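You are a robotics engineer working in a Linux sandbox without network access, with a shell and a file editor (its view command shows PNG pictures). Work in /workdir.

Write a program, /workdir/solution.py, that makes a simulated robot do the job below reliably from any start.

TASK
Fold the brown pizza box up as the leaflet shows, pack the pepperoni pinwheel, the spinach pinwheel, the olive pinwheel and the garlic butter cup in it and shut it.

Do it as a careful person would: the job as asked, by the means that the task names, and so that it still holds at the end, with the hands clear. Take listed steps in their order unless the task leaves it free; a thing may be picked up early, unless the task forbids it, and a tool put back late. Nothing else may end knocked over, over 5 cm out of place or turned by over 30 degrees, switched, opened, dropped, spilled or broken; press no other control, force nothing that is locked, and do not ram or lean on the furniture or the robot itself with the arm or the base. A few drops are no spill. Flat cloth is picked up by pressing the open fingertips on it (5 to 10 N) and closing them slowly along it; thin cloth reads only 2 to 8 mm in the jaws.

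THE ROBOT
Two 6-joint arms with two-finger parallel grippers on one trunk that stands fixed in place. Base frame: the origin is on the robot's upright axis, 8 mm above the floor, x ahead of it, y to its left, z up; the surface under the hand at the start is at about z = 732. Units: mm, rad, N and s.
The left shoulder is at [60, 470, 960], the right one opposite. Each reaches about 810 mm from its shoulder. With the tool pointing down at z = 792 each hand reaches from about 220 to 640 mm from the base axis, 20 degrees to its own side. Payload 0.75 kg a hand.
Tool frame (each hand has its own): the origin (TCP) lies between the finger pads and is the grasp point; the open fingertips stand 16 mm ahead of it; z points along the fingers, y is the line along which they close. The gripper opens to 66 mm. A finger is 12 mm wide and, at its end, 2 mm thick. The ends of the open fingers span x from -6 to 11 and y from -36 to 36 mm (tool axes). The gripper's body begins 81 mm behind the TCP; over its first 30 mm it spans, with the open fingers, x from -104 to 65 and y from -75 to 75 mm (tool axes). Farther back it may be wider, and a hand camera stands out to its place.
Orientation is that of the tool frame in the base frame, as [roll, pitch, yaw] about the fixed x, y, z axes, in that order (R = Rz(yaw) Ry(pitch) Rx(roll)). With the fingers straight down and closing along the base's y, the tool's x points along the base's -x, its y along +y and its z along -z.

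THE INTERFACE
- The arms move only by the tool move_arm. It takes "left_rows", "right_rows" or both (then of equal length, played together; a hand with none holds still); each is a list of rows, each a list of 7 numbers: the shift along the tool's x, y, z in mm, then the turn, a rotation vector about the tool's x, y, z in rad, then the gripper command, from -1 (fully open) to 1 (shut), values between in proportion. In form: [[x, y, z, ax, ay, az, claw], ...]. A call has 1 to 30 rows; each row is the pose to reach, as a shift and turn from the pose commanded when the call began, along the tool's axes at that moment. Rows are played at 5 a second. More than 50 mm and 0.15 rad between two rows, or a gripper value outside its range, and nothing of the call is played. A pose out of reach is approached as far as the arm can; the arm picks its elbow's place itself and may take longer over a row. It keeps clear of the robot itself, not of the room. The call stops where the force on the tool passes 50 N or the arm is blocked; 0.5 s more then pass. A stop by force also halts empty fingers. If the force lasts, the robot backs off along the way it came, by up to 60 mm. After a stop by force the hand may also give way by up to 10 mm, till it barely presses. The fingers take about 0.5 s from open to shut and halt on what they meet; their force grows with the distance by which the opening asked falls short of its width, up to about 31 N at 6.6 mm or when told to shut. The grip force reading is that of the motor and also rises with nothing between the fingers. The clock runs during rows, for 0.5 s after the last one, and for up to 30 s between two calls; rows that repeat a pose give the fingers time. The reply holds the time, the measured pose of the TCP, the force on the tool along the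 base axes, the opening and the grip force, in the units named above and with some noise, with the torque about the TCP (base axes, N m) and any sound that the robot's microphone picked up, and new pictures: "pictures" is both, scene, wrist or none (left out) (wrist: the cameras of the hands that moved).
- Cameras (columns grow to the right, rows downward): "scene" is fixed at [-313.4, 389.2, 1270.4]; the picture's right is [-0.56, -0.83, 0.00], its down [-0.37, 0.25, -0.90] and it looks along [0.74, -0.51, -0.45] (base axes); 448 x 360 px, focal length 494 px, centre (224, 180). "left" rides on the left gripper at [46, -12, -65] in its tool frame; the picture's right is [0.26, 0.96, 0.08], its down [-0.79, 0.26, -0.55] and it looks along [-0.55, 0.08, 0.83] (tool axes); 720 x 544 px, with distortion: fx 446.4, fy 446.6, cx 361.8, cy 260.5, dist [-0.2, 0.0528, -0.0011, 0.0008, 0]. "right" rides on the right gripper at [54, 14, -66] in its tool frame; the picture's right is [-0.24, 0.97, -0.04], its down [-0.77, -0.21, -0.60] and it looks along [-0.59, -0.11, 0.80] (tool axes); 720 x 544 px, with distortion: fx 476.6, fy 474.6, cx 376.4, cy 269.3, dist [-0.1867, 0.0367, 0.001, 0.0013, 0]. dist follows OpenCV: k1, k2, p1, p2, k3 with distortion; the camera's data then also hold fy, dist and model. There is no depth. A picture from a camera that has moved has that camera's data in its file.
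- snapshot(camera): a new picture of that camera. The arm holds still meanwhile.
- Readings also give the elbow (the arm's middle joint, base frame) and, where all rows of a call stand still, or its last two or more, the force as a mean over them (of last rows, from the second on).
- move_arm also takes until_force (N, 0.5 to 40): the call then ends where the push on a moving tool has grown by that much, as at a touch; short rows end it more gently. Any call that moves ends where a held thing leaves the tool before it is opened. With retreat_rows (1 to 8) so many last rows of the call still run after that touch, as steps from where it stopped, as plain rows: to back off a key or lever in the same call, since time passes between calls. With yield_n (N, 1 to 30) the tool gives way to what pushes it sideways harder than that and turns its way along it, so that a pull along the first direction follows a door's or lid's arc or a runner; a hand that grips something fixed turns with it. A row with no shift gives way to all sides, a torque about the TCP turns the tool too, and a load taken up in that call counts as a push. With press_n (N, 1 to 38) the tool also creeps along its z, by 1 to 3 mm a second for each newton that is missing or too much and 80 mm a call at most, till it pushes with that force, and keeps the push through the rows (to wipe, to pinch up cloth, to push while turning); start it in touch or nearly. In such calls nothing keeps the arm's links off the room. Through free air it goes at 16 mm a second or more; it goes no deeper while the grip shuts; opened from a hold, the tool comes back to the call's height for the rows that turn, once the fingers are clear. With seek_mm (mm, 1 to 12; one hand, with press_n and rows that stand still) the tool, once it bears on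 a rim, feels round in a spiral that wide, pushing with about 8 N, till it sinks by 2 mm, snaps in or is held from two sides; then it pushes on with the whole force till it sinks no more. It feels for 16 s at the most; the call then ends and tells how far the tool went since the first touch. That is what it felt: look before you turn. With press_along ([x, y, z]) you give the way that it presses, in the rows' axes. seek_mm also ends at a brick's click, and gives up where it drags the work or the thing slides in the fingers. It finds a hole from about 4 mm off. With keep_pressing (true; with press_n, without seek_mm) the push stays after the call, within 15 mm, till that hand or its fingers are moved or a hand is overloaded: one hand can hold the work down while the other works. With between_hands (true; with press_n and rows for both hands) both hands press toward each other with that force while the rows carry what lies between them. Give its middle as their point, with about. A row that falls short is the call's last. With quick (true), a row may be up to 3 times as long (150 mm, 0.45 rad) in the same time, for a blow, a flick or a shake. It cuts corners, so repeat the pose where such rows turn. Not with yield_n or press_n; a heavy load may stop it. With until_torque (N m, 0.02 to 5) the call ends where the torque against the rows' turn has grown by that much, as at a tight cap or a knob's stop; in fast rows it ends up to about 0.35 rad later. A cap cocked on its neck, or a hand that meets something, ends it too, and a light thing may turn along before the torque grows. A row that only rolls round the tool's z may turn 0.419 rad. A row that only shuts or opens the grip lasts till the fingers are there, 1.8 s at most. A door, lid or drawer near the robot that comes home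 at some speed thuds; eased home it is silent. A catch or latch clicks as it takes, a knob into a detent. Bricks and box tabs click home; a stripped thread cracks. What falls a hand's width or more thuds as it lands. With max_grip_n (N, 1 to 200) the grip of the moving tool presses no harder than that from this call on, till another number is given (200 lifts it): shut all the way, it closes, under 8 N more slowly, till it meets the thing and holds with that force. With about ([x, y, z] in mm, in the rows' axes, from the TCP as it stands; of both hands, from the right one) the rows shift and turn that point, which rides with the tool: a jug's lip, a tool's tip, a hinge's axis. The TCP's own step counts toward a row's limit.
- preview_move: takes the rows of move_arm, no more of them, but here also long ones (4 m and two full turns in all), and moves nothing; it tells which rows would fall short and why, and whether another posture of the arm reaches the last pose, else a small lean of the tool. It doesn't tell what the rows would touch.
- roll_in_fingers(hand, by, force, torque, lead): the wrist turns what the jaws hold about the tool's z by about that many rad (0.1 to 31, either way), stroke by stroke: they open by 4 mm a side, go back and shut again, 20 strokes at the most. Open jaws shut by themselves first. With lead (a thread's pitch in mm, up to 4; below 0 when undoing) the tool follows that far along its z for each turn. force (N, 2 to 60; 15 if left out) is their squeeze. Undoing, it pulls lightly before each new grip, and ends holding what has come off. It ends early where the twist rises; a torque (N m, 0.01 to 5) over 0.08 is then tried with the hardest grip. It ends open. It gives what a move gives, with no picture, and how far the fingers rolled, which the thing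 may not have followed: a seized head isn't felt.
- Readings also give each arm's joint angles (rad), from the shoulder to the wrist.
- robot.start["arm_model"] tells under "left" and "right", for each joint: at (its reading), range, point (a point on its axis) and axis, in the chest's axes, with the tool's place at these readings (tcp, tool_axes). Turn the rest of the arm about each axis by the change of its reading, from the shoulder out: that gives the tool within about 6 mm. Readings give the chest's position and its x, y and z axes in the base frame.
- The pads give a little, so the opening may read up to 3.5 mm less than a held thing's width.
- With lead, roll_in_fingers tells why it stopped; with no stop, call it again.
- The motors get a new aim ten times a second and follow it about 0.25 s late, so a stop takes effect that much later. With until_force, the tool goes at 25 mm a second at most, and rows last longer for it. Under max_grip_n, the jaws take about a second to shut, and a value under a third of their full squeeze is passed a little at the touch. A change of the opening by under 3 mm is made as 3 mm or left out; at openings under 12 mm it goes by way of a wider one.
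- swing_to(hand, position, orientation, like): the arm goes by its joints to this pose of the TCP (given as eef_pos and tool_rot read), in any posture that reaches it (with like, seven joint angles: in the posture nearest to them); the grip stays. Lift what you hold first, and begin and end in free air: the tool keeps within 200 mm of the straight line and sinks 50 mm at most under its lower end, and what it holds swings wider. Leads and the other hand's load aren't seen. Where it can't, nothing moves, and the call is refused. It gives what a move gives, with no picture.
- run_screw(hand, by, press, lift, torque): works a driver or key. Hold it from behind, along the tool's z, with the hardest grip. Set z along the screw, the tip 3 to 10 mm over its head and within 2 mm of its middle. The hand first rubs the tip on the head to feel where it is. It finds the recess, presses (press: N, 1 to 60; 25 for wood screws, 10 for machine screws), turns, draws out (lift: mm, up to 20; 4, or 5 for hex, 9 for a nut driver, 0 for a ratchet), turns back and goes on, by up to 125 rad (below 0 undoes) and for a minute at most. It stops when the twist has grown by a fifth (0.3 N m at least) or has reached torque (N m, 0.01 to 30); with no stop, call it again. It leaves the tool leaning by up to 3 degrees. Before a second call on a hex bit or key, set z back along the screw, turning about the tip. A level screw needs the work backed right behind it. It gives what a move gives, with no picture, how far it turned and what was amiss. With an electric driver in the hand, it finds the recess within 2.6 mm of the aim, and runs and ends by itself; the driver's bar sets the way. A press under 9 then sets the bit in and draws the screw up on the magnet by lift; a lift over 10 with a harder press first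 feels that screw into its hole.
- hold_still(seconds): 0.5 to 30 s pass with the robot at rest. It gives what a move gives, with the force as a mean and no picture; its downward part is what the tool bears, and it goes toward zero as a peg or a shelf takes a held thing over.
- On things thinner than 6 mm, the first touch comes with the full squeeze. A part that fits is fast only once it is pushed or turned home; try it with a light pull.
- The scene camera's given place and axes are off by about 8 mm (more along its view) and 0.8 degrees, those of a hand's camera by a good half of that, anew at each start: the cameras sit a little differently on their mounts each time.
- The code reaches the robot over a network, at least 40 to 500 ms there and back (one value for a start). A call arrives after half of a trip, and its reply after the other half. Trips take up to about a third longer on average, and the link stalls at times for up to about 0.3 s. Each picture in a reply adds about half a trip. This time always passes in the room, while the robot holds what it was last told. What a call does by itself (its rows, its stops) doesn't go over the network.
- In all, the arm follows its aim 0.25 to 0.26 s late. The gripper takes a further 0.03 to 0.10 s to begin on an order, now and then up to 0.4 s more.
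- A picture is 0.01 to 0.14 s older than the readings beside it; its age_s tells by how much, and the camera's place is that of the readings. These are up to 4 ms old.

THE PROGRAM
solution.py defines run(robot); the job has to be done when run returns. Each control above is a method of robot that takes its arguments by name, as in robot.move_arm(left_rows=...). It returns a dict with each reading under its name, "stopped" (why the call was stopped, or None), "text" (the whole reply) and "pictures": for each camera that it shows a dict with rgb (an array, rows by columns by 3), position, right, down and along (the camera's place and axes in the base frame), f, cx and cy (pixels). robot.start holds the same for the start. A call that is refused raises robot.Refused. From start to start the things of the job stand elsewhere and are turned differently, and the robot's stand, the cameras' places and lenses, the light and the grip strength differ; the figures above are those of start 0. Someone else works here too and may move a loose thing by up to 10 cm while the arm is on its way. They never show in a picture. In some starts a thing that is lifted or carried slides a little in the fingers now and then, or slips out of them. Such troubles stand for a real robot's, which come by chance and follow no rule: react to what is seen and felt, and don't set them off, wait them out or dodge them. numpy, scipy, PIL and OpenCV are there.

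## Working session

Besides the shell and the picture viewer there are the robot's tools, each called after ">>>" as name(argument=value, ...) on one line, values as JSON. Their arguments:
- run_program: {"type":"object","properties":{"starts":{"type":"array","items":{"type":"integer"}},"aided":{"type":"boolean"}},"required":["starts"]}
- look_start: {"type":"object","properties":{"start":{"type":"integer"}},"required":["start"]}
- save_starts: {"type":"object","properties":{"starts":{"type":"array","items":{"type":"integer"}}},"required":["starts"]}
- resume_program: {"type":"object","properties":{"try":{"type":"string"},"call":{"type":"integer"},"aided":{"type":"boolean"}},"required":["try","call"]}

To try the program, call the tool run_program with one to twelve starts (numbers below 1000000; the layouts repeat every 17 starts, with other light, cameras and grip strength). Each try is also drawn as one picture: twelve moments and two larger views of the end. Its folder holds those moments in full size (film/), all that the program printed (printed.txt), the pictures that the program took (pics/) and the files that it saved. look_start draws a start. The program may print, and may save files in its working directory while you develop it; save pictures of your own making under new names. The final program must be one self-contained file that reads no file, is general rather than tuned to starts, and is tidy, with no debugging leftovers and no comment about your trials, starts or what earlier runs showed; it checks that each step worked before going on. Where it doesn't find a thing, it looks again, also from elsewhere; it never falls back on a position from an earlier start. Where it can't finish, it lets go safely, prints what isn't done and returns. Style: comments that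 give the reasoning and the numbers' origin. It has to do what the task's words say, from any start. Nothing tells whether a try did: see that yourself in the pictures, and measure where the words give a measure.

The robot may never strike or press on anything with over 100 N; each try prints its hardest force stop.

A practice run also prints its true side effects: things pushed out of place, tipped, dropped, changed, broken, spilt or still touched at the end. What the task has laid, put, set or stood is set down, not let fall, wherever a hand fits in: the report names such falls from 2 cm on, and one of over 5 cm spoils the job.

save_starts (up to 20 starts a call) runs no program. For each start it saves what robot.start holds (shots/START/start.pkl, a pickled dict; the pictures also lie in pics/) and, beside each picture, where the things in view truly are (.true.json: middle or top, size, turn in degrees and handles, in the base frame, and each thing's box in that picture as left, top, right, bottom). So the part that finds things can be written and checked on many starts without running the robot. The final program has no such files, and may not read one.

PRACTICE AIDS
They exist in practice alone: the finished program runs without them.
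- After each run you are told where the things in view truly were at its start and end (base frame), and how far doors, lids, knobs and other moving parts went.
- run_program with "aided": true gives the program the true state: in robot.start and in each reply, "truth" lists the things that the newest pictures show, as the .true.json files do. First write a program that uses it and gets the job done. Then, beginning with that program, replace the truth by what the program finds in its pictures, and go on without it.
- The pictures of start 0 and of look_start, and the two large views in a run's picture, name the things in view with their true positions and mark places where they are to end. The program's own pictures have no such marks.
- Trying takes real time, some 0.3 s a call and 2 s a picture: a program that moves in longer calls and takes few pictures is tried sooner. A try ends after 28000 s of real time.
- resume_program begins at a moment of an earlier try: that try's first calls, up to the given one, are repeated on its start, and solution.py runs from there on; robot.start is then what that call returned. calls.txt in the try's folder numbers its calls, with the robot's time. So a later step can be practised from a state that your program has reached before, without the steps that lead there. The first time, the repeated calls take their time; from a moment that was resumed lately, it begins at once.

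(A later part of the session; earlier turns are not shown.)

```bash
cd /workdir && cat src/70_job.py
```

```text
# --------------------------------------------------------------------------- looking and moving about

BENCH_X, BENCH_Z = 186, 858  # the robot keeps its hands out of x < 175, z < 850; the rest is for joint offsets
FULL_GRIP = 200
# The corners of the hand's rail, of its camera and of the housing opposite (tool frame).
HAND = np.array([corner for block in (((-33, 33), (-75, 75), (-110, -81)), ((40, 65), (-26, 26), (-85, -58)),
                                      ((-104, -55), (-24, 24), (-135, -93))) for corner in itertools.product(*block)])


def clear_of_bench(pose):
    corners = apply(pose, HAND)
    return not np.any((corners[:, 0] < BENCH_X) & (corners[:, 2] < BENCH_Z))


def leaning(toward, degrees, camera_side):
    """Tool axes with the fingers down and the hand's body leaning toward a level direction."""
    return pointing(-sin(degrees) * unit(toward) - cos(degrees) * Z, camera_side)


class Station:
    """The robot at the table: it knows where the box is, and how to get the hands there."""

    def __init__(self, robot):
        self.rig = Rig(robot)
        self.left, self.right = self.arms = [self.rig.arms[name] for name in HANDS]
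        self.cameras = {arm: HandCamera(self.rig, arm) for arm in self.arms}
        self.play = self.rig.play
        self.box = Box(shift((380, -150, 742)))  # the middle of where it is searched for
        self.surveys = []

    @property
    def table(self):
        return self.box.pose[2, 3] - HALF_CARD

    def other(self, arm):
        return self.left if arm is self.right else self.right

    def lifted(self, pose, height):
        """The pose, raised if need be till the fingertips are so high over the table."""
        return shift(max(0, self.table + height - apply(pose, TIP)[2]) * Z) @ pose

    def away(self, arm, pose=None):
        """A way up from the work and to a pose in free air; without one, to the arm's own side."""
        way = Way(arm).stay(2 if arm.push.any() else 1, push=0 * Z)
        corners = np.vstack([apply(self.box.panel(name), panel.corners) for name, panel in PANELS.items()])
        near = corners[norm((corners - way.end[:3, 3]) * LEVEL) < 180, 2]
        raised = self.lifted(way.end, max(110, near.max(initial=0) + 40 - self.table))
        way.line(shift(10 * unit((arm.points[0] - raised[:3, 3]) * LEVEL)) @ raised, 150)
        return way.swing(frame(pointing(-Z, -Y), (350, arm.side * 330, 930)) if pose is None else pose, OPEN)

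    def over(self, arm, pose, opening=OPEN, height=75):
        """A way that lifts the hand over the walls and brings it above a pose.

        The arm follows a quarter of a second late, so it pauses at each corner.
        """
        way = Way(arm).stay(2 if arm.push.any() else 1, push=0 * Z)
        if norm(way.end[:3, 3] - pose[:3, 3]) < 20:
            height = 15
        above = self.lifted(pose, height)
        way.line(self.lifted(way.end, height)).stay(1)
        if np.abs(arm.solve(above)[0] - arm.aim).max() < 1:
            return way.line(above, 150, opening).stay(1)
        return way.line(self.lifted(way.end, height + 30)).swing(shift(30 * Z) @ above, opening).stay(1).line(above)

    def let_go(self):
        """After trouble: opens both hands, draws them back along their fingers and takes them away."""
        for _ in range(3):
            with suppress(Failed):
                self.rig.anchor()
                self.play(*(Way(arm).stay(3, max(arm.opening, min(arm.gap + 20, OPEN))) for arm in self.arms),
                          max_grip_n=FULL_GRIP)
                for arm in self.arms:
                    back = arm.pose() @ shift(-80 * Z)
                    if arm.reaches(back) and clear_of_bench(back):
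                        self.play(Way(arm).line(back, 50))
                self.play(*(self.away(arm) for arm in self.arms))
                return

    def view_from(self, arm, *vantage):
        """A list of one view from a vantage, or of none if the arm cannot get there."""
        pose = self.cameras[arm].vantage(*vantage)
        if not arm.reaches(pose):
            return []
        self.play(self.away(arm, pose).stay(1))
        return [self.cameras[arm].look()]

    def survey_blank(self, height):
        """Looks at the flat blank with the wrists turned every way, and calibrates on all such views so far."""
        views = []
        for arm in (self.right, self.left):
            self.play(self.away(self.other(arm), frame(pointing(-Z, -X), (330, -arm.side * 450, 960))))
            along = np.clip(apply(inverse(self.box.pose), arm.points[0])[1] / 5, -20, 100)
            for roll, short, higher in ((-145, 120, 90), (-75, 40, 0), (0, -60, 60), (0, 200, 0), (75, 40, 0), (145, 200, 0)):
                views += self.view_from(arm, apply(self.box.pose, (0, along, 0)), roll, short, height + higher)
        self.surveys.append((Box(self.box.pose), views))
        calibrate(list(self.cameras.values()), self.surveys)
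        self.box = Box(self.surveys[-1][0].pose)
        return all(borne_out([view for view in views if view.camera.arm is arm], self.box, points=300)
                   for arm in self.arms)

    def find_blank(self):
        pictures = self.rig.robot.start["pictures"]
        views = [View(pictures["scene"])] + [self.cameras[arm].view(pictures[arm.name]) for arm in self.arms]
        self.rig.anchor()
        for _ in range(3):
            self.box = search(views, self.box, (160, 300), 32)
            if self.survey_blank(350):
                return
            views = self.surveys.pop()[1]
        raise Failed("no flat box is seen with its lid toward the right hand")

    def look(self, arms, creases=None, views=()):
        """Checks from where these hands are that the box is about as thought; if it is not, looks from above.

        `creases` gives the range of each crease whose angle is not known.
        """
        views = [*views, *(self.cameras[arm].look() for arm in arms)]
        box = fit_box(views, self.box, creases or {}, 3 if creases else 0)
        if box is None:
            held = any(arm.push.any() for arm in self.arms)
            self.look_from_above(creases, views if held else [])
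        else:
            self.box = box

    def look_from_above(self, creases=None, views=()):
        free = [arm for arm in self.arms if not arm.push.any()]
        views, box = list(views), None
        for roll in (0, 70, -70):
            for arm in free:
                views += self.view_from(arm, apply(self.box.pose, (0, 90 * arm.side - 60, 0)), roll)
            box = fit_box(views, self.box, creases or {}, 130 if len(free) == 2 else 14)
            if box is not None:
                break
        self.play(*(self.away(arm) for arm in free))
        if box is None:
            raise Failed("the box cannot be made out")
        self.box = box
```

```bash
cd /workdir && cat src/75_fold.py
```

```text
# --------------------------------------------------------------------------- folding

SET = 0.6  # a crease held for 8 s keeps this share of its angle; under about 13 degrees it keeps none
LIFTED = 9  # from this angle on, a fingertip fits under a panel's edge
# Where the box is slid to for each fold (x, y, yaw): the middle of the room that is left between the
# arms' reach, the robot's own bench and the leaflet at the back of the table.
PLACES = {"far side": (365, 105, 3), "near side": (420, 20, -11), "front ears": (403, 58, -3),
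          "back ears": (386, -50, 4), "front": (379, -12, 1), "far wing": (368, 135, -3),
          "near wing": (386, 170, 9), "flap": (388, 175, 0), "lid": (388, 70, -1)}


class Folder(Station):
    """Slides, holds and folds the box."""

    outward = 0
    leeway = 1
    slippery = False

    def holding(self, arm, x, y, lean=32):
        """The pose with both fingertips on the card, which keep it from turning, and the hand leaning to its own side."""
        behind = Y * arm.side
        return self.box.pose @ tip_at((x, y, HALF_CARD + 5 * sin(lean)), leaning(behind, lean, -behind))

    def pressing(self, arm, pose, force, opening=OPEN):
        return self.over(arm, pose, opening).line(shift(12 * Z) @ pose).line(pose, 30).stay(2, push=-force * Z)

    def hold(self, arm, x, y, lean=32, force=18):
        """Presses the box on the table, after a look at where it now is."""
        view = self.cameras[self.other(arm)].look()
        self.play(self.away(self.other(arm)))
        self.play(self.over(arm, self.holding(arm, x, y, lean)))
        self.look([arm], views=[view])
        self.play(self.pressing(arm, self.holding(arm, x, y, lean), force))

    @property
    def overhang(self):
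        """How far the folded flap leans out over the end of the lid."""
        return (FLAP - FLAP_EDGE) * max(0, cos(self.box.angles["flap"])) * (self.box.angles["flap"] > 45)

    def foothold(self, arm):
        """The pose in which a hand takes its half of the box along.

        It presses on the card, not too near the robot, or else stands against its end of the box.
        """
        is_up = self.box.angles["front" if arm is self.left else "flap"] > 30
        if not self.slippery:
            y, lean = (-260, 20) if arm is self.right else (0 if is_up else 150, 32)
            return self.holding(arm, np.clip(340 - apply(self.box.pose, (0, y, 0))[0], 0, 48), y, lean)
        if arm is self.left:
            y, z, lean = (FRONT + HALF_CARD, 9, 7) if is_up else (INNER_EDGE, -1, 7)
        else:
            y, z, lean = (FLAP - HALF_CARD, -1, 14) if is_up else (FLAP_EDGE, -1, 7)
        return self.box.pose @ tip_at((15, y, z), leaning(arm.side * Y, lean, -X), arm.side * OPEN / 2)

    def slide(self, arms, move, spin):
        path = [shift(move * part) @ hinge(self.box.pose[:3, 3], Z, spin * part)
                for part in np.linspace(0, 1, int((norm(move) + 5 * abs(spin)) / 8) + 2)]
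        poses = {arm: self.foothold(arm) for arm in arms}
        outward = {arm: self.slippery * arm.side * self.box.pose[:3, 1] for arm in arms}
        gap, ways = 10 + self.overhang, []
        for arm, pose in poses.items():
            down = 5 * (apply(pose, TIP + arm.side * OPEN / 2 * Y)[2] < self.table + 5) if self.slippery else 8
            ways.append(self.pressing(arm, shift(gap * outward[arm]) @ pose, down))
        self.play(*ways)
        self.play(*(Way(arm).line(pose, 15)
                    .stay(3, push=arm.push - 5 * outward[arm] + 3 * unit((path[-1] @ pose - pose)[:3, 3]))
                    .through([step @ pose for step in path]).stay(2).by(gap * outward[arm], 30, push=arm.push / 3)
                    for arm, pose in poses.items()))
        self.box.pose = path[-1] @ self.box.pose
        self.play(*(self.away(arm) for arm in arms))

    def move_box(self, place):
        """Slides the box to a place with both hands, in goes of up to 140 mm with a look after each."""
        x, y, yaw = PLACES[place] + self.outward * X * (place in ("near side", "near wing", "flap"))
        finals = 0
        for _ in range(14):
            begin = self.box.pose[:3, 3]
            move, spin = vec(x, y, begin[2]) - begin, yaw - np.degrees(rotvec(self.box.pose[:3, :3])[2])
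            if np.all(np.abs([*move[:2], spin]) < self.leeway * vec(8, 11, 3)):
                return
            part = min(1, 140 / (norm(move) + 1))
            arms, move, spin = self.arms, move * part, spin * part
            if not self.left.reaches(shift(100 * Z - 15 * Y) @ self.foothold(self.left)):
                arms, move, spin = [self.right], 70 * Y, 0
            # The hand that is more in the other's way goes first.
            for arm in sorted(arms, key=lambda arm: norm((arm.pose() - self.foothold(self.other(arm)))[:3, 3])):
                self.play(self.over(arm, self.foothold(arm), height=100))
            self.look(arms)
            if norm(self.box.pose[:3, 3] - begin) < 10:
                self.slide(arms, move, spin)
                self.look_from_above()
                finals += part == 1
                if norm(begin + move - self.box.pose[:3, 3]) > 15 + 0.4 * norm(move) or finals == 4:
                    self.slippery = not self.slippery
        raise Failed("the box does not slide to where both hands reach it")

    def crease(self, name, along):
        """A frame on a crease: x points out along the unfolded panel, z to where it folds."""
        panel = PANELS[name]
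        out = np.cross(Z, panel.axis)
        axes = np.column_stack([out, np.cross(Z, out), Z])
        return self.box.panel(panel.parent) @ frame(axes, panel.point + np.abs(panel.axis) * along)

    def scoop(self, name, along, camera_side, lean=12):
        """A function that gives the pose with the outer fingertip at (out, up) from a crease."""
        crease = self.crease(name, along)
        axes = leaning(crease[:3, 0], lean, self.box.pose[:3, :3] @ camera_side)
        side = OPEN / 2 * np.sign(axes[:, 1] @ crease[:3, 0])
        return lambda out, up: tip_at(apply(crease, (out, 0, up)), axes, side)

    def prise_up(self, arm, name, length, along, camera_side, to, forces):
        """Lifts the edge of a panel that lies flat on the table, `length` from its crease; tells if that worked."""
        for force in forces:
            self.play(self.over(arm, self.scoop(name, along, camera_side)(length, 0)))
            self.look([arm])
            if self.walk_under(arm, self.crease(name, along), length, camera_side, to, force):
                return True
        return False

    def walk_under(self, arm, crease, length, camera_side, to, force):
        axes, outward, aside = crease[:3, :3], crease[:3, 0], self.box.pose[:3, :3] @ camera_side
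        holder = self.other(arm)

        def at(angle, lean, tilt, yaw, off=0 * X):
            slopes = np.tan(np.radians((lean, tilt, yaw)))
            tool = pointing(slopes[1] * aside - slopes[0] * outward - Z, aside - slopes[2] * outward)
            edge = apply(crease, turn(-Y, angle) @ (length, 0, -HALF_CARD) + off)
            return tip_at(edge - 5 * tool[:, 0], tool, OPEN / 2 * np.sign(tool[:, 1] @ outward))

        def brace(newtons):
            return Way(holder).stay(3).stay(5, push=holder.push * Z + newtons * outward)

        corner, stepped, under = (10, 0, 14), (10, 15, 14), (16, 15, -5)
        beside = at(0, *corner, (7 + self.overhang, 0, 14))
        way = self.over(arm, beside).line(beside)
        self.play(way.line(at(0, *corner, 7 * X), 30).stay(2, push=-8 * Z))
        way = Way(arm).line(at(0, *corner), 15).stay(5, push=axes @ (-force, 0, -8))
        way.line(at(0, *corner, Z), 1, push=-force * outward)
        self.play(way.line(at(0, *corner, 3.7 * Z), 5, push=axes @ (-force, 0, 1)), brace(force - 3))
        self.play(Way(arm).line(at(0, *stepped, 4 * Z), 15).stay(2).line(at(0, *under, 4.5 * Z), 15))
        if arm.lag @ outward > 9 and self.box.angles["flap"] < 45:  # it cannot slip over a folded flap
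            self.play(Way(arm).by(20 * Z, 30, push=0 * Z), brace(0))
            return False
        way = Way(arm).stay(2, push=axes @ (-8, 0, 1))
        for angle in np.linspace(np.degrees(7 / length), to, 8):
            way.line(at(angle, *under), 6 + angle / 3, push=axes @ turn(-Y, angle) @ (-8, 0, 3))
        self.play(way, brace(4))
        return True

    def touching(self, name, angle, pose, hull):
        """Moves a pose along a panel's normal till a finger just touches its outer face."""
        panel = self.box.folded({name: angle}).panel(name)
        local = apply(inverse(panel) @ pose, hull)
        depth = local[PANELS[name].outside_by(local) < 0, 2].max(initial=local[:4, 2].max())
        pose = shift(-(depth + HALF_CARD) * panel[:3, 2]) @ pose
        return pose @ shift(-max(0, self.table + 3 - apply(pose, hull)[:, 2].min()) * Z)

    def bend(self, arm, name, at, radius, to, force, most, opening=OPEN, dwell=8):
        """Pushes a panel round its crease, keeps it there till the crease has set, and lets it back."""
        axes, begin = self.crease(name, 0)[:3, :3], self.box.angles[name]
        hull = finger_hull(np.sign(at(radius, 0)[:3, 1] @ axes @ (1, 0, -1)), opening, 1)

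        def pose(angle):
            return self.touching(name, angle, at(radius * cos(angle), radius * sin(angle)), hull)

        def off(angle):
            return shift(12 * unit(axes @ turn(-Y, angle) @ -Z * LEVEL)) @ pose(angle)

        way = self.over(arm, off(begin), opening, 70).line(off(begin)).stay(1)
        for angle in np.linspace(begin, to, int(abs(to - begin) / 8) + 2):
            way.line(pose(angle), 50, push=axes @ turn(-Y, angle) @ (-2 * force * max(0, 1 - angle / 60), 0, force))
        self.play(way, max_grip_n=FULL_GRIP)
        normal, until = axes @ turn(-Y, to) @ Z, self.rig.reply["clock"] + dwell
        while self.rig.reply["clock"] < until:
            force = np.clip(force + 0.8 * arm.lag @ normal, 0, most)
            self.play(Way(arm).stay(2, push=force * normal))
        way, rest = Way(arm), max(begin, SET * to)
        for angle in np.linspace(to, rest - 8, 5)[1:]:
            way.line(pose(angle), 60, push=0 * Z)
        self.play(way.line(off(rest - 8)).line(self.lifted(way.end, 75)))
        self.box.angles[name] = rest

    def raise_panel(self, arm, name, length, alongs, camera_side, to, most, goal):
        bends = 0
        for force in (13.5, 15, 16.5, 18, 18, 18, 18, 18, 18):
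            short = goal - self.box.angles[name]
            if short < 2 + bends:
                return
            outward, views = self.crease(name, 0)[:3, 0], []
            if self.box.angles[name] < LIFTED:
                self.box.angles[name] = 0
                self.prise_up(arm, name, length, alongs[0], camera_side, 50, [force])
                self.rig.wait(3)
                self.play(Way(arm).by(26 * outward, 30, push=0 * Z))
            else:
                to, bends = min(to + (bends > 0) * min(short / SET, 8), 164), bends + 1
                self.bend(arm, name, self.scoop(name, alongs[1], camera_side), length - 11, to, 4, most, dwell=13)
                views.append(self.cameras[arm].look())
                self.play(Way(arm).by(30 * Z - 45 * outward + 25 * arm.side * Y).stay(1))
                self.box.angles.update(dict.fromkeys(hanging_on([name])[1:], -7))
            self.look([arm], {name: (0, 120)}, views=views)
        raise Failed(f"the {name} does not stand up")

    def raise_side(self, name):
        self.move_box(name)
        self.hold(self.right, -25 if name == "far side" else 15, -12)
        self.raise_panel(self.left, name, SIDE_EDGE - SIDE, (45, 82), -Y, 147, 24, 83)

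    def fold_ear(self, arm, name, to, least):
        behind, opening = self.box.pose[:3, 1] * arm.side, 32

        def at(out, up):
            crease = self.crease(name, np.sign(PANELS[name].corners[0, 0]) * (SIDE + 14))
            outside = unit(crease[:3, :3] @ (up, 0, -out))
            axes = leaning((outside + 0.5 * behind) * LEVEL, 14, -behind)
            return tip_at(apply(crease, (out, 0, up)), axes, -opening / 2 * np.sign(axes[:, 1] @ crease[:3, 2]))

        for more in (0, 3, 6):
            if self.box.angles[name] > least - more / 2:
                return
            self.bend(arm, name, at, 45, to + more, 1, 2, opening)
            self.box.angles[PANELS[name].parent] = 78  # the side gives way a little
            self.look([arm], {name: (-36, 120)})
        if self.box.angles[name] < least - 4:
            raise Failed(f"the {name} does not stay folded")

    def fold_ears(self, end):
        arm, to, least = (self.left, 140, 75) if end == "front" else (self.right, 159, 89)
        self.move_box(end + " ears")
        self.hold(self.other(arm), 0, -30 * arm.side, force=12)
        for name in (f"far {end} ear", f"near {end} ear"):
            self.fold_ear(arm, name, to, least)

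    def raise_front(self):
        arm, angle = self.left, self.box.angles["front"]
        if angle < LIFTED:
            self.box.angles["front"] = 0
            self.move_box("front")
        self.hold(self.right, 0, -19)
        if angle < LIFTED and not self.prise_up(arm, "front", INNER_EDGE - FRONT, 0, -X, 20, (11.5, 13, 14.5, 16)):
            raise Failed("the finger keeps slipping off the front wall")
        at, inward = self.scoop("front", 0, -X, 38), -self.box.pose[:3, 1]
        way = Way(arm) if angle < LIFTED else self.over(arm, at(125, 8)).line(at(125, 8)).line(at(95, 8), 40)
        way.line(at(98 * cos(32), 98 * sin(32)), 30, push=inward).stay(2).line(at(32, 24), 40).stay(2)
        self.play(way.line(at(18, 36), 40, push=3 * inward).line(at(HALF_CARD, 40), 40, push=5 * inward))
        self.rig.wait(8)
        self.play(Way(arm).line(at(60, 60), 70, push=0 * Z).line(at(140, 80)))
        self.look([arm], {"front": (0, 90)})
        if self.box.angles["front"] < 35:
            raise Failed("the front wall does not stay up")

    def right_sides(self):
        for name in ("far side", "near side"):
            at = self.scoop(name, 74, -Y, 0)
            self.play(self.over(self.left, at(20, 60), height=105))
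            self.bend(self.left, name, at, 38, 94, 2, 3, dwell=1)

    def astride(self, out, up, opening, lean):
        """The left hand astride the front wall, with its inner fingertip at (out, up) from the wall's foot."""
        crease = self.crease("front", 30)
        axes = leaning(crease[:3, 0], lean, -self.box.pose[:3, 0])
        return tip_at(apply(crease, (out, 0, up)), axes, -opening / 2 * np.sign(axes[:, 1] @ crease[:3, 0]))

    def roll_over(self):
        arm, outward = self.left, self.box.pose[:3, 1]
        if not self.right.push.any():
            self.hold(self.right, 0, -19)
        self.right_sides()
        if self.box.angles["top"] + self.box.angles["inner"] < 60:
            path = [(86 * cos(angle), 86 * sin(angle), 46, 15) for angle in (35, 50, 60, 70, 80, 90)]
        else:
            path = [(out - 52, up + 41, OPEN, 38) for out, up in ((90, 24), (32, 24), (18, 36), (4, 44))]
        way = self.over(arm, self.astride(100, *path[0][1:]), path[0][2], 115).line(self.astride(100, *path[0][1:]))
        for point in path:
            way.line(self.astride(*point), 50)
        self.play(way, max_grip_n=FULL_GRIP)
        self.box.angles.update(front=58, top=50, inner=20)  # where it would spring back to
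        for angle, radius in ((60, 32), (40, 26), (20, 22), (0, 22), (-20, 28), (-40, 36)):
            out = -7 - radius * cos(angle) - HALF_CARD * sin(-angle)
            up = 51 + (radius + 3 * (angle > 0)) * sin(angle) + HALF_CARD * cos(angle)
            lean = np.interp(angle, (-50, 0), (0, 15))
            opening = (6 - out) / cos(lean) if angle < 0 else 44
            push = np.interp(angle, (0, 60), (7, 3)) * (-sin(angle) * outward - cos(angle) * Z)
            self.play(Way(arm).line(self.astride(out, up, opening, lean), 15, opening, push).stay(15 if angle == 0 else 1))
        self.play(Way(self.right).stay(2, push=0 * Z).by(65 * Z - 20 * Y).by(-50 * Y))
        self.rig.heard = ""
        self.play(Way(arm).line(self.astride(-27, 3, 30, -7), 20, 30, -5 * Z).stay(10))
        self.play(Way(arm).stay(1, push=0 * Z).line(self.astride(-3.5, 6, 0, -5), 15, 0).stay(2))
        self.box.angles.update(front=89, top=76, inner=102)
        self.lock_tabs()

    def lock_tabs(self):
        self.box = self.box.slid(0, apply(inverse(self.box.pose) @ self.left.pose(), TIP)[1] - (FRONT - 3), 0)
        spot = self.box.pose @ tip_at((-70, FRONT - 5, 54), leaning(-X, 28, -Y))
        outward = self.box.pose[:3, 1]
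        self.play(self.over(self.right, shift(-130 * outward) @ spot, 0, 85))
        for _ in range(3):
            self.play(Way(self.right).line(shift(30 * Z) @ spot).stay(1).line(shift(12 * Z) @ spot, 40)
                      .line(spot, 20).stay(4, push=-12 * Z))
            if self.right.lag[2] < 8:
                break
            spot = shift(5 * np.sign(self.right.lag @ outward) * outward) @ spot  # it slipped off the wall
            self.play(Way(self.right).stay(2, push=0 * Z).by(30 * Z))
        for force in (18, 25, 31, 31):
            self.play(Way(self.right).stay(6, push=-force * Z).stay(20), Way(self.left).stay(1), max_grip_n=9)
            self.play(Way(self.left).stay(1, opening=14).stay(8), max_grip_n=FULL_GRIP)
            if "click" in self.rig.heard:
                break
            self.play(Way(self.left).stay(1, opening=0).stay(3))
        self.play(Way(self.left).line(self.astride(-22, 18, 36, 0), 30, 36), Way(self.right).stay(4, push=-24 * Z))
        self.rig.wait(4)
        self.play(Way(self.right).stay(4, push=0 * Z).by(30 * Z).stay(1).by(-130 * Y))
        locked = "click" in self.rig.heard
        self.play(Way(self.left).line(self.astride(-36, 18, OPEN, 8), 30, OPEN))
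        if not locked:
            self.play(self.pressing(self.right, self.holding(self.right, 0, -19), 12))
        self.play(Way(self.left).by(90 * Z, 50))
        self.play(self.away(self.left))
        if not locked:
            raise Failed("the tabs do not click into their slots")
        self.box.angles.update({name: LOCKED for name in PANELS
                                if name.endswith(("side", "front ear", "front", "top", "inner"))})

    def raise_back(self, dwell):
        """Lifts the lid by its far end till the back wall stands, and lets it back to where it rests."""
        arm, flat = self.right, self.box.angles["flap"] < 45
        length = BACK - FLAP_EDGE if flat else BACK - FLAP + HALF_CARD
        self.lay_lid()
        if not self.prise_up(arm, "back", length, 0, -X, np.degrees((16 if flat else 28) / length), (9, 10.5, 12, 13.5)):
            raise Failed("the finger keeps slipping off the lid")
        at = self.scoop("back", 0, -X, 38)
        way = Way(arm)
        for angle, radius in ((13, length - 6), (24, length - 12), (34, 208)):
            way.line(at(radius * cos(angle), radius * sin(angle)), 35, push=0 * Z).stay(1)
        for angle in range(42, 99, 8):
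            way.line(at(208 * cos(angle), 208 * sin(angle)), 70)
        self.play(way.line(at(-45, 200), 50))
        self.rig.wait(dwell)
        way = Way(arm)
        for angle, radius in ((85, 208), (70, 208), (55, 208), (40, 212), (36, 300)):
            way.line(at(radius * cos(angle), radius * sin(angle)))
        self.play(way)
        self.box.angles.update(back=36, lid=2)
        self.look_from_above({"back": (0, 60), "lid": (0, 60)})
        if self.box.angles["back"] < 15:
            raise Failed("the back wall does not come up")

    def lay_lid(self):
        """Presses a raised lid back on the table with the inner finger, till its crease has given in."""
        if not self.left.push.any():
            self.hold(self.left, 0, 0)
        if self.box.angles["back"] + self.box.angles["lid"] > LIFTED:
            poses, radius = [], 225 if self.box.angles["flap"] < 45 else 205
            for angle in np.linspace(55, 0, 8):
                lean = angle / 4 - 4
                at = self.scoop("back", 0, -X, lean)
                poses.append(at(radius * cos(angle) + OPEN * cos(lean), radius * sin(angle) - OPEN * sin(lean) + 2))
            way = self.away(self.right, shift(50 * Z) @ poses[0])
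            for pose in poses:
                way.line(pose, 70)
            self.play(way.stay(2, push=-4 * Z))
            self.rig.wait(15)
            self.play(Way(self.right).stay(2, push=0 * Z).by(80 * Z))
        self.box.angles.update(back=0, lid=0)

    def crease_back(self):
        if self.box.angles["back"] < 15:
            self.move_box("far wing")
            self.raise_back(1)
        self.lay_lid()

    def fold_wing(self, name):
        self.move_box(name)
        self.hold(self.left, -25 if name == "far wing" else 15, -192, lean=26)
        self.raise_panel(self.right, name, WING_EDGE - WING, (-262, -298), Y, 152, 14, 88)

    def fold_flap(self):
        self.move_box("flap")
        self.hold(self.left, 10, -184, lean=28)
        self.raise_panel(self.right, "flap", FLAP - FLAP_EDGE, (0, -50), -X, 122, 8, 69)

    def open_lid(self):
        if self.box.angles["back"] + self.box.angles["lid"] < LIFTED:
            self.move_box("lid")
        self.raise_back(8)
        self.play(self.away(self.left))

    def shut(self):
        arm, forward = self.right, self.box.pose[:3, 1]
        back, lid, flap = (self.box.angles[name] for name in ("back", "lid", "flap"))

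        def guide(y, up):
            return self.box.pose @ tip_at((0, FRONT + y, up), leaning(Y, 42, -Y)) @ shift(-5 * X)

        def on_flap(angle):
            panel = Box(shift(-FRONT * Y)).folded({"back": 90, "lid": 70, "flap": angle}).panel("flap")
            return guide(*apply(panel, (0, FLAP - 27, -HALF_CARD))[1:])

        def at(back, lid, along=56):
            point = apply(self.box.folded({"back": back, "lid": lid}).panel("lid"), (0, LID - along, -HALF_CARD))
            axes = leaning(-forward, np.interp(back + lid, (95, 130, 161, 180), (50, 38, 36, 20)), -self.box.pose[:3, 0])
            return tip_at(point, axes, OPEN / 2)

        self.play(self.over(self.left, guide(8, 42)).line(guide(8, 42), 40).line(guide(3, 42), 30))
        behind = shift(10 * Z - 25 * forward) @ at(back - 6, lid, 215)
        self.play(self.away(arm, shift(50 * Z - 20 * forward) @ behind).line(behind).stay(2), max_grip_n=FULL_GRIP)
        way, nearest = Way(arm).line(at(back - 6, lid, 190)), np.interp(lid, (15, 40), (56, 10))
        for part in np.linspace(0, 1, 8):
            angles = back + (90 - back) * part, lid + 16 * part
            way.line(at(*angles, np.interp(sum(angles), (45, 70, 82, 102), (165, 150, 130, nearest))), 40)
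        for angle in np.linspace(lid + 16, 71, 4)[1:]:
            way.line(at(90, angle), 30, push=-1.5 * Z)
        self.box.angles.update(back=90, lid=70)
        self.play(way.stay(2))
        way = Way(self.left).line(guide(28, 50)).line(guide(28, 110)).stay(1)
        for angle in np.linspace(flap - 25, 108, 5):
            way.line(on_flap(angle), 25, push=-3 * forward * (angle > flap))
        self.play(way, Way(arm).stay(len(way.steps) - 4).stay(3, push=3 * forward - 1.5 * Z))
        self.play(Way(arm).line(at(90, 82, 58), 6, push=3 * forward - 3 * Z),
                  Way(self.left).line(guide(-15, 63), 7).stay(4))
        self.play(Way(self.left).line(guide(14, 65), 40, push=0 * Z).stay(1).line(guide(10, 42)).line(guide(3, 42), 30),
                  Way(arm).stay(2, push=-3 * Z))
        self.box.angles.update({name: LOCKED for name in PANELS if not name.endswith(("floor", "tab"))})
        self.play(Way(arm).line(at(90, 90, 60), 12).stay(5, push=3 * forward - 12 * Z))
        self.rig.wait(15)
        self.play(Way(arm).stay(3, push=0 * Z).by(30 * Z - 10 * forward, 10))
        self.play(*(self.away(arm) for arm in self.arms))
        self.rig.wait(20)
        self.look_from_above({"back": (45, 91), "lid": (30, 96)})
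        if min(self.box.angles["back"], self.box.angles["lid"]) < 84:
            raise Failed("the lid does not stay shut")
```

```bash
cd /workdir && cat src/80_pack.py src/90_run.py
```

```text
# --------------------------------------------------------------------------- carrying the food

PIECES = 4
GENTLE_GRIP = 2
GRIP_HEIGHT = 14


class Packer(Folder):
    """Finds the food, takes it out of the way and packs it."""

    food = ()

    def search_food(self, enough, views=()):
        """Looks over the table from one place after another till what is found is enough."""
        views = list(views)
        for arm, x, y, roll in [(self.left, x, y, roll) for roll in (0, 70) for y in (120, 330) for x in (320, 540)] \
                + [(self.right, x, -120, 0) for x in (320, 540)]:
            found = find_food(views, self.box) if views else []
            if enough(found):
                return found
            self.play(self.away(self.other(arm)))
            views += self.view_from(arm, vec(x, y, self.table), roll)
        found = find_food(views, self.box)
        if not enough(found):
            raise Failed("not all the food is to be seen")
        return found

    def find_piece(self, arm, index, grasp):
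        """Brings a piece's place up to date: from just behind its grasp, else from higher up, else from all round."""
        foot, others = self.food[index], self.others(index)

        def unclaimed(found):
            return [seen for seen in found if all(norm(seen - other) > 30 for other in others)]

        self.play(self.away(self.other(arm)))
        self.play(self.over(arm, grasp @ shift((20, 0, -60)), height=65))
        views = [self.cameras[arm].look()]
        found = find_food(views, self.box)
        if not any(norm(seen - foot) < 25 for seen in found):
            found = self.search_food(unclaimed, views + self.view_from(arm, foot, 0, 120, 400))
            self.play(self.away(self.other(arm)))
        self.food[index] = min(unclaimed(found), key=lambda seen: norm(seen - foot))

    def others(self, index):
        return self.food[:index] + self.food[index + 1:]

    def room(self, pose, index):
        """How far the open hand keeps from the other pieces and from the walls, up to what is ample."""
        points = apply(pose, np.vstack([finger_hull(1, OPEN), finger_hull(-1, OPEN), HAND]))
        low = points[points[:, 2] < self.table + 30]
        gaps = [norm((low - other) * LEVEL).min() - FOOD_RADIUS for other in self.others(index)]
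        for name in ("far side", "near side", "front", "inner", "far back ear", "near back ear"):
            if self.box.angles[name] > 45:
                local = apply(inverse(self.box.panel(name)), points)
                heights = local[PANELS[name].outside_by(local) < 3, 2]
                if len(heights):
                    gaps.append(max(heights.min(), -heights.max()) - HALF_CARD)
        return min(gaps + [5])

    def grasps(self, arm, index):
        """Tool poses that take a piece by its sides: those with room first, and of these the most upright."""
        point, found = self.food[index] + GRIP_HEIGHT * Z, []
        inward = unit((arm.points[0] - point) * LEVEL)
        for lean in (0, 8, -8, 16, -16, 24, 30, 37):
            for yaw in (0, 25, -25, 50, -50, 75, -75):
                back = turn(Z, yaw) @ inward
                axes = leaning(back, lean, back)
                pose = frame(axes, point - axes @ vec(3, 0, 6))
                if clear_of_bench(pose) and all(arm.reaches(shift(up * Z - 6 * inward) @ pose) for up in (0, 60)):
                    found.append(pose)
        return sorted(found, key=lambda pose: -self.room(pose, index))

    def route(self, grasp, place):
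        """The poses from a grasp to its place: just over the other food, and higher only at the walls."""
        low, high = 32 * Z, 64 * Z
        move, spin = place[:3, 3] - grasp[:3, 3], rotvec(place[:3, :3] @ grasp[:3, :3].T)
        if self.box.angles["front"] > 45:
            for part in np.linspace(0, 1, 50):
                pose = frame(rot(spin * part) @ grasp[:3, :3], grasp[:3, 3] + move * part)
                if PANELS["floor"].outside_by(apply(inverse(self.box.pose), pose[:3, 3])) < 65:
                    return [shift(low) @ grasp, shift(low) @ pose, shift(high) @ pose, shift(high) @ place, place]
        return [shift(low) @ grasp, shift(low) @ place, place]

    def plan_carry(self, arm, index, targets):
        """A grasp, the route from it and the first free target that it can be taken to; or None."""
        source, grasps = self.food[index], self.grasps(arm, index)
        for target in targets:
            if any(norm(target - other) < 2 * FOOD_RADIUS for other in self.others(index)):
                continue
            before, after = (np.degrees(np.arctan2(*(p - arm.points[0])[1::-1])) for p in (source, target))
            for grasp in grasps:
                places = [shift(target - source - Z) @ hinge(source, Z, after - before + extra) @ grasp
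                          for extra in (0, 15, -15, 30, -30, 45, -45, 60, -60)]
                for place in sorted(filter(clear_of_bench, places), key=lambda pose: -self.room(pose, index)):
                    with suppress(Failed):
                        route, way = self.route(grasp, place), Way(arm).swing(grasp)
                        first = len(way.steps)
                        for pose in route:
                            way.line(pose, 300)
                        if min(step[4] for step in way.steps[first:]) > 0.2:  # a straight wrist would spin round
                            return grasp, route, target
        return None

    def carry(self, arm, grasp, route):
        """Takes a piece along a route and sets it down. Gives the pose where the hand parted from it."""
        self.play(self.over(arm, grasp, height=64).line(shift(25 * Z) @ grasp, 60).line(grasp, 40))
        self.play(Way(arm).stay(1, opening=0).stay(4), max_grip_n=GENTLE_GRIP)
        width = arm.gap

        def is_lost():
            return arm.gap < max(35, width - 6)

        try:
            for pose in route:
                if not is_lost():
                    level = abs(pose[2, 3] - Way(arm).end[2, 3]) < 15
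                    self.play(Way(arm).line(pose, 150 if level else 45), is_lost=is_lost)
        except Failed:  # the piece goes back to where it lay, rather than being let fall
            self.rig.anchor()
            self.play(self.over(arm, grasp, 0, 65).line(grasp, 45), is_lost=is_lost)
        parted = Way(arm).end
        self.play(Way(arm).stay(1, opening=OPEN).stay(2).line(self.lifted(parted, 70)))
        return parted

    def draw_nearer(self, index, force):
        """Draws a piece that lies just out of reach toward the nearer arm, under a light touch on its top."""
        source = self.food[index]
        arm = min(self.arms, key=lambda arm: norm(arm.points[0] - source))
        inward = unit((arm.points[0] - source) * LEVEL)

        def touch(nearer, lean):
            return tip_at(self.food[index] + nearer * inward + (21 + 5 * sin(lean)) * Z, leaning(inward, lean, inward))

        lean = next((lean for lean in (20, 32, 38, 44, 50) if arm.reaches(touch(4, lean))), 0)
        if lean <= 20:
            raise Failed("a piece lies where neither hand can take it")
        self.find_piece(arm, index, touch(12, lean - 10))
        if norm(self.food[index] - source) < 8:
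            self.play(self.pressing(arm, touch(12, lean), force, 12).line(touch(57, lean - 14), 20),
                      max_grip_n=FULL_GRIP)
            self.food[index] = source + 35 * inward
            self.find_piece(arm, index, touch(0, lean - 14))

    def bring(self, index, targets):
        """Takes a piece to one of these places; what only the right hand reaches is first put between the hands."""
        between = [vec(x, y, self.table) for y in (20, 70, 120, 250) for x in (370, 450)]
        between = [p for p in between if apply(inverse(self.box.pose), p)[1] > FRONT + 70
                   and all(norm(p - other) > 76 for other in self.others(index))]
        for tries in range(10):
            source = self.food[index]
            if any(norm((source - target) * LEVEL) < 10 for target in targets):
                return
            arm, plan = self.left, self.plan_carry(self.left, index, targets)
            if plan is None:
                arm, plan = self.right, self.plan_carry(self.right, index, between)
            if plan is None:
                self.draw_nearer(index, min(2 + tries, 5))
                continue
            grasp, route, target = plan
            self.find_piece(arm, index, grasp)
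            moved = self.food[index] - source
            if norm(moved) < 8:
                parted = self.carry(arm, shift(moved) @ grasp, [shift(moved) @ route[0]] + route[1:])
                self.food[index] = apply(parted, TIP) * LEVEL + target[2] * Z
                self.find_piece(arm, index, parted)
        raise Failed("a piece does not stay in the hand")

    def clear_table(self):
        self.food = self.search_food(lambda found: len(found) >= PIECES, () if self.food else self.surveys[0][1])[:PIECES]
        self.food.sort(key=lambda foot: -foot[1])
        for index in range(PIECES):
            self.bring(index, [vec(x, y, self.table) for y in (395, 478) for x in (570, 490, 410)])
        self.play(*(self.away(arm) for arm in self.arms), max_grip_n=FULL_GRIP)

    def pack(self):
        self.food.sort(key=lambda foot: foot[1])
        for index in range(PIECES):
            self.bring(index, apply(self.box.pose, [(x, y, HALF_CARD) for y in (-41, 29) for x in (35, -35)]))
        self.look_from_above()
        self.food = self.search_food(lambda found: len(found) >= PIECES,
                                     self.view_from(self.left, self.box.pose[:3, 3], 0, 120, 400))
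        inside = [foot for foot in self.food if PANELS["floor"].outside_by(apply(inverse(self.box.pose), foot)) < 0]
        if len(inside) < PIECES:
            raise Failed("not all the food is in the box")


# --------------------------------------------------------------------------- the job

class Job(Packer):
    def begin(self):
        self.find_blank()
        self.outward = max(0, self.box.pose[0, 3] - 412)

    def centre_blank(self):
        self.move_box("far side")
        if not self.survey_blank(310):
            self.surveys.pop()
            raise Failed("the views of the blank do not agree")
        for _, views in self.surveys:
            views.clear()  # they take much memory
        self.play(*(self.away(arm) for arm in self.arms))

    def steps(self):
        """What is to be done, in the leaflet's order: its name, how, and the creases that it moves."""
        def ears(end):
            return [f"far {end} ear", f"near {end} ear"]

        return [
            ("finding the box", self.begin, []),
            ("putting the food aside", self.clear_table, []),
            ("bringing the blank between the hands", self.centre_blank, []),
            ("raising the far side", lambda: self.raise_side("far side"), ["far side"]),
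            ("raising the near side", lambda: self.raise_side("near side"), ["near side"]),
            ("folding in the front ears", lambda: self.fold_ears("front"), ears("front")),
            ("folding in the back ears", lambda: self.fold_ears("back"), ears("back")),
            ("raising the front wall", self.raise_front, ["front"]),
            ("rolling the inner wall over", self.roll_over, []),
            ("folding up the back wall", self.crease_back, ["back", "lid"]),
            ("folding in the far wing", lambda: self.fold_wing("far wing"), ["far wing"]),
            ("folding in the near wing", lambda: self.fold_wing("near wing"), ["near wing"]),
            ("folding in the flap", self.fold_flap, ["flap"]),
            ("raising the lid", self.open_lid, ["back", "lid"]),
            ("packing the food", self.pack, []),
            ("shutting the lid", self.shut, ["back", "lid"]),
        ]

    def attempt(self, action, creases):
        self.leeway = 1
        for _ in range(2):
            try:
                return action()
            except Failed:
                self.let_go()
                self.leeway, self.slippery = 0.6, False
                if self.surveys:
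                    self.look_from_above({name: (-36 * name.endswith("ear"), 120) for name in creases})
        return action()


def run(robot):
    job = Job(robot)
    steps = job.steps()
    for index, (_, action, creases) in enumerate(steps):
        try:
            job.attempt(action, creases)
        except Failed as trouble:
            job.let_go()
            print(f"Stopped: {trouble}. Not done: {', '.join(name for name, _, _ in steps[index:])}.")
            return
    print("The box is folded, packed and shut.")
```

```bash
cd /workdir && cat src/30_cam.py src/40_box.py
```

```text
# --------------------------------------------------------------------------- cameras

BUSY = 0.05


def sample(image, pixels, outside=0):
    if not pixels.size:
        return np.zeros(pixels.shape[:-1] + image.shape[2:])
    return cv2.remap(image, np.asarray(pixels, np.float32).reshape(len(pixels), -1, 2), None, cv2.INTER_LINEAR,
                     borderValue=outside).reshape(pixels.shape[:-1] + image.shape[2:])


def peak(profiles):
    """For each row of odd length: the place of its maximum from the middle, to a fraction, and its height."""
    rows, index = np.arange(len(profiles)), profiles[:, 1:-1].argmax(1) + 1
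    before, top, after = (profiles[rows, index + k] for k in (-1, 0, 1))
    fraction = np.clip(0.5 * (before - after) / (before - 2 * top + after - 1e-9), -1, 1)
    return index + fraction - profiles.shape[1] // 2, top


def reported_pose(picture):
    axes = np.column_stack([picture["right"], picture["down"], picture["along"]])
    return frame(rot(rotvec(axes)), picture["position"])


class View:
    """One picture with its lens and the camera's pose."""

    def __init__(self, picture):
        self.focal = vec(picture["f"], picture.get("fy", picture["f"]))
        self.centre = vec(picture["cx"], picture["cy"])
        self.dist = np.array(picture.get("dist", np.zeros(5)), float)
        self.pose = reported_pose(picture)
        rgb = cv2.GaussianBlur(picture["rgb"].astype(np.float32), (0, 0), 0.8)
        logs = np.log(rgb + 8)
        self.bright = rgb.max(2)
        self.warmth = logs[..., 0] - logs[..., 2]
        redness = logs[..., 0] - 0.75 * logs[..., 1] - 0.25 * logs[..., 2]
        self.tints = np.dstack([redness / 0.125, self.warmth / 0.27])
        self.light = logs.mean(2)
        self.busy = cv2.GaussianBlur(np.hypot(*np.gradient(self.light)), (0, 0), 2)
        # The robot is dark and grey; what it hides tells nothing. Thin dark lines are shadows.
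        dark = np.uint8(255) * (self.bright < np.where(self.warmth < 0.25, 70, 45))
        self.dark = cv2.dilate(cv2.erode(dark, np.ones((9, 9))), np.ones((15, 15)))
        self.blind = self.dark.copy()

    def project(self, points, pose=None):
        local = apply(inverse(self.pose if pose is None else pose), points)
        x, y = (local[..., k] / np.maximum(local[..., 2], 1) for k in (0, 1))
        k1, k2, p1, p2 = self.dist[:4]
        r2 = np.minimum(x * x + y * y, 2.5)  # the lens model holds no farther out
        gain = 1 + k1 * r2 + k2 * r2 * r2
        bent = np.stack([x * gain + 2 * p1 * x * y + p2 * (r2 + 2 * x * x),
                         y * gain + 2 * p2 * x * y + p1 * (r2 + 2 * y * y)], -1)
        return np.clip(bent * self.focal + self.centre, -5000, 5000)

    def at(self, image, points):
        """A picture's values where points show in it; NaN where they do not."""
        pixels = self.project(points)
        values = sample(image, pixels)
        values[sample(self.blind, pixels, 255) > 0] = np.nan
        return values

    def across(self, points, tangents, pose=None):
        """The pixels of points on edges, and the unit normals of those edges in the picture."""
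        pixels = self.project(points, pose)
        along = unit(self.project(points + 0.2 * tangents, pose) - pixels)
        return pixels, np.column_stack([along[:, 1], -along[:, 0]])


def finger_outline(side, gap):
    """Points and tangents on the three edges that outline a fingertip for its camera (tool frame).

    The corners and slopes were fitted to pictures of the fingers from many camera mounts.
    """
    near, far = vec(8, gap / 2 + 0.15, 16.2), vec(-2, gap / 2 + 0.15, 16.2)
    edges = ((far + 36 * vec(-0.34, 0.09, -1), far, 14), (far, near, 8),
             (near + 2 * Y, near + 2 * Y + 30 * vec(0.22, 0.41, -1), 14))
    points = np.vstack([a + (b - a) * np.linspace(0.1, 0.9, count)[:, None] for a, b, count in edges])
    tangents = np.vstack([np.tile(unit(b - a), (count, 1)) for a, b, count in edges])
    return points * (1, side, 1), tangents * (1, side, 1) * side


def finger_hull(side, gap, step=10):
    """The four corners of a finger's cross-section, every so many mm from its tip (tool frame)."""
    return np.array([(x, side * (gap / 2 + y), TIP[2] - back) for back in range(0, 61, step)
                     for x in (-2 - 0.34 * back - 0.5 * max(0, back - 40), 8 + 0.22 * back)
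                     for y in (0.09 * back, 2 + 0.41 * back)])


class HandCamera:
    """A hand's camera and how it sits on the tool."""

    def __init__(self, rig, arm):
        self.rig, self.arm = rig, arm
        self.reported_mount = inverse(arm.read_pose(arm.q)) @ reported_pose(rig.reply["pictures"][arm.name])
        self.mount = self.reported_mount

    def view(self, picture):
        view = View(picture)
        view.camera, view.gap = self, self.arm.gap
        view.q = self.arm._solve(view.pose @ inverse(self.reported_mount), self.arm.q, limited=False)[0]
        self.place(view)
        return view

    def place(self, view):
        """Gives a view the true pose of its camera and masks the fingers in it."""
        view.pose = self.arm.pose(view.q) @ self.mount
        view.blind[:] = 0
        for side in (1, -1):
            corners = view.project(finger_hull(side, view.gap), self.mount).astype(np.int32)
            for first in range(0, len(corners) - 4, 4):
                cv2.fillConvexPoly(view.blind, cv2.convexHull(corners[first:first + 8]), 255)
        view.blind = np.maximum(cv2.dilate(view.blind, np.ones((11, 11))), view.dark)

    def look(self):
        return self.view(self.rig.robot.snapshot(camera=self.arm.name)["pictures"][self.arm.name])

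    def vantage(self, target, roll=0, short=200, height=480):
        """The tool pose that looks at a point with the wrist so many mm short of it and above it."""
        shoulder = self.arm.points[0] * LEVEL
        out = (target - shoulder) * LEVEL
        wrist = shoulder + unit(out) * np.clip(min(norm(out), 640) - short, 230, 520) + (target[2] + height) * Z
        wrist[0] = min(wrist[0], 470)  # short of the leaflet
        eye = wrist
        for _ in range(6):
            along = unit(target - eye)
            axes = pointing(along, (shoulder - wrist) * LEVEL - 300 * Z) @ pointing(self.mount[:3, 2], X).T
            axes = turn(along, roll) @ axes
            pose = frame(axes, wrist + WRIST_TO_TOOL * axes[:, 2])
            eye = apply(pose, self.mount[:3, 3])
        return pose

    def finger_edges(self, view):
        """Where the fingertips' outlines are in a picture: points, their pixels and the edges' normals."""
        found = []
        for side in (1, -1):
            points, tangents = finger_outline(side, view.gap)
            pixels, normals = view.across(points, tangents, self.mount)
            # The reported mount is off by up to 10 mm, which is 50 px at the fingertips.
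            moved = pixels + np.mgrid[-56:57:2, -56:57:2].reshape(2, -1).T[:, None]
            contrast = sample(view.light, moved + 4 * normals) - sample(view.light, moved - 4 * normals)
            pixels = moved[np.clip(contrast, -0.5, 0.5).sum(1).argmax()]
            profiles = sample(view.bright, pixels[:, None] + normals[:, None] * np.arange(-12, 13)[:, None])
            offset, height = peak(profiles[:, 2:] - profiles[:, :-2])
            clear = height > 15
            found.append((points[clear], (pixels + normals * offset[:, None])[clear], normals[clear]))
        return [np.vstack(part) for part in zip(*found)]


# --------------------------------------------------------------------------- the box

# The box's frame: the origin is the middle of its floor, half way through the card; x points to
# the side that is far from the robot, y to the front wall, z up. All figures are those of the
# flat blank, measured in rectified pictures.
HALF_CARD = 1.5
SIDE, SIDE_EDGE = 91.0, 141.5
EAR = 93.5
FRONT, WALL_TOP, INNER, INNER_EDGE = 97.0, 147.3, 154.4, 202.0
BACK, LID, FLAP, FLAP_EDGE = -97.0, -147.5, -329.0, -371.0
WING, WING_EDGE = 86.3, 128.2
LOCKED = 90  # a crease given exactly this angle is held there by its neighbours


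def _panels():
    """Name: (parent, a point on the crease, its axis, the convex outline, the outline's cut edges)."""
    def band(x0, y0, x1, y1):
        return [(-x0, y0), (x0, y0), (x1, y1), (-x1, y1)]

    panels = {
        "floor": (None, (0, 0), X, band(SIDE, BACK, SIDE, FRONT), ()),
        "front": ("floor", (0, FRONT), X, band(92.5, FRONT, 92.5, WALL_TOP), (1, 3)),
        "top": ("front", (0, WALL_TOP), X, band(88, WALL_TOP, 88, INNER), ()),
        "inner": ("top", (0, INNER), X, band(88, INNER, 85.5, INNER_EDGE), (1, 2, 3)),
        "back": ("floor", (0, BACK), -X, band(SIDE, BACK, SIDE, LID), (1, 3)),
        "lid": ("back", (0, LID), -X, band(WING, LID, WING, FLAP), ()),
        "flap": ("lid", (0, FLAP), -X, band(81, FLAP, 70, FLAP_EDGE), (1, 2, 3)),
    }
    for name, s in (("far", 1), ("near", -1)):
        half = {
            "side": ("floor", (SIDE, 0), -s * Y, [(SIDE, -EAR), (SIDE_EDGE, -EAR), (SIDE_EDGE, EAR), (SIDE, EAR)], (1,)),
            "front ear": (name + " side", (0, EAR), X,
                          [(94, EAR), (139.3, EAR), (139.3, 133), (130, 152), (94, 152)], (1, 2, 3, 4)),
            "back ear": (name + " side", (0, -EAR), -X,
                         [(94, -EAR), (139.3, -EAR), (139.3, -131), (130, -150), (94, -150)], (1, 2, 3, 4)),
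            "tab": ("inner", (0, INNER_EDGE), X, [(33, INNER_EDGE), (67, INNER_EDGE), (67, 205), (33, 205)], (2,)),
            "wing": ("lid", (WING, 0), -s * Y, [(WING, -322), (WING, -152.5), (101, -160), (112, -171), (121, -185),
                                                (WING_EDGE, -200), (WING_EDGE, -305.7)], (1, 2, 3, 4, 5, 6)),
        }
        for part, (parent, point, axis, outline, cuts) in half.items():
            panels[f"{name} {part}"] = (parent, (s * point[0], point[1]), axis, [(s * x, y) for x, y in outline], cuts)
    return panels


class Panel:
    """A flat piece of card, in the frame of the flat blank."""

    def __init__(self, parent, point, axis, outline, cuts):
        self.parent, self.point, self.axis = parent, vec(*point, 0), axis
        self.corners = np.array([(x, y, 0.0) for x, y in outline])
        sides = np.roll(self.corners, -1, 0) - self.corners
        normals = unit(np.cross(sides, Z))
        normals *= np.sign(dot(self.corners - self.corners.mean(0), normals))[:, None]
        # The panel is where normal . point <= bound for all its faces, the two broad ones last.
        self.normals = np.vstack([normals, Z, -Z])
        self.bounds = np.r_[dot(self.corners, normals), HALF_CARD, HALF_CARD]
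        counts = (np.linalg.norm(sides, axis=1) / RIM_STEP).astype(int)
        side = np.repeat(np.arange(len(sides)), counts)
        part = np.concatenate([(np.arange(count) + 0.5) / max(count, 1) for count in counts])
        self.rim = self.corners[side] + sides[side] * part[:, None]
        self.rim_normals, self.rim_is_cut = normals[side], np.isin(side, cuts)

    def outside_by(self, points):
        """How far points in the panel's plane lie outside its outline; below 0 inside."""
        return (points @ self.normals[:-2].T - self.bounds[:-2]).max(-1)

    def depth(self, eye, rays):
        """How far along each ray the panel is met; infinite where it is missed."""
        slopes = rays @ self.normals.T + 1e-12
        crossings = (self.bounds - self.normals @ eye) / slopes
        enter, leave = np.where(slopes < 0, crossings, 0).max(-1), np.where(slopes > 0, crossings, np.inf).min(-1)
        return np.where(enter < leave, enter, np.inf)


RIM_STEP = 5  # mm between the points of an outline
PANELS = {name: Panel(*data) for name, data in _panels().items()}


def hanging_on(creases):
    """The panels that these creases move."""
    names = list(creases)
    for name, panel in PANELS.items():
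        if panel.parent in names and name not in names:
            names.append(name)
    return names


class Box:
    """Where the box stands, and how far each crease is folded, in degrees."""

    def __init__(self, pose, angles=None):
        self.pose = pose
        self.angles = dict(angles or dict.fromkeys(PANELS, 0.0))

    def folded(self, angles):
        return Box(self.pose, {**self.angles, **angles})

    def slid(self, x, y, yaw):
        return Box(self.pose @ frame(turn(Z, yaw), (x, y, 0)), self.angles)

    def panel(self, name):
        """The pose that takes a panel from the flat blank to where it is."""
        panel = PANELS[name]
        if panel.parent is None:
            return self.pose
        return self.panel(panel.parent) @ hinge(panel.point, panel.axis, self.angles[name])

    def depth(self, eye, points):
        """How far from the eye the nearest card is, looking toward each point."""
        rays, poses = unit(points - eye), {name: self.panel(name) for name in PANELS}
        return np.min([PANELS[name].depth(apply(inverse(pose), eye), rays @ pose[:3, :3])
                       for name, pose in poses.items()], 0)
```

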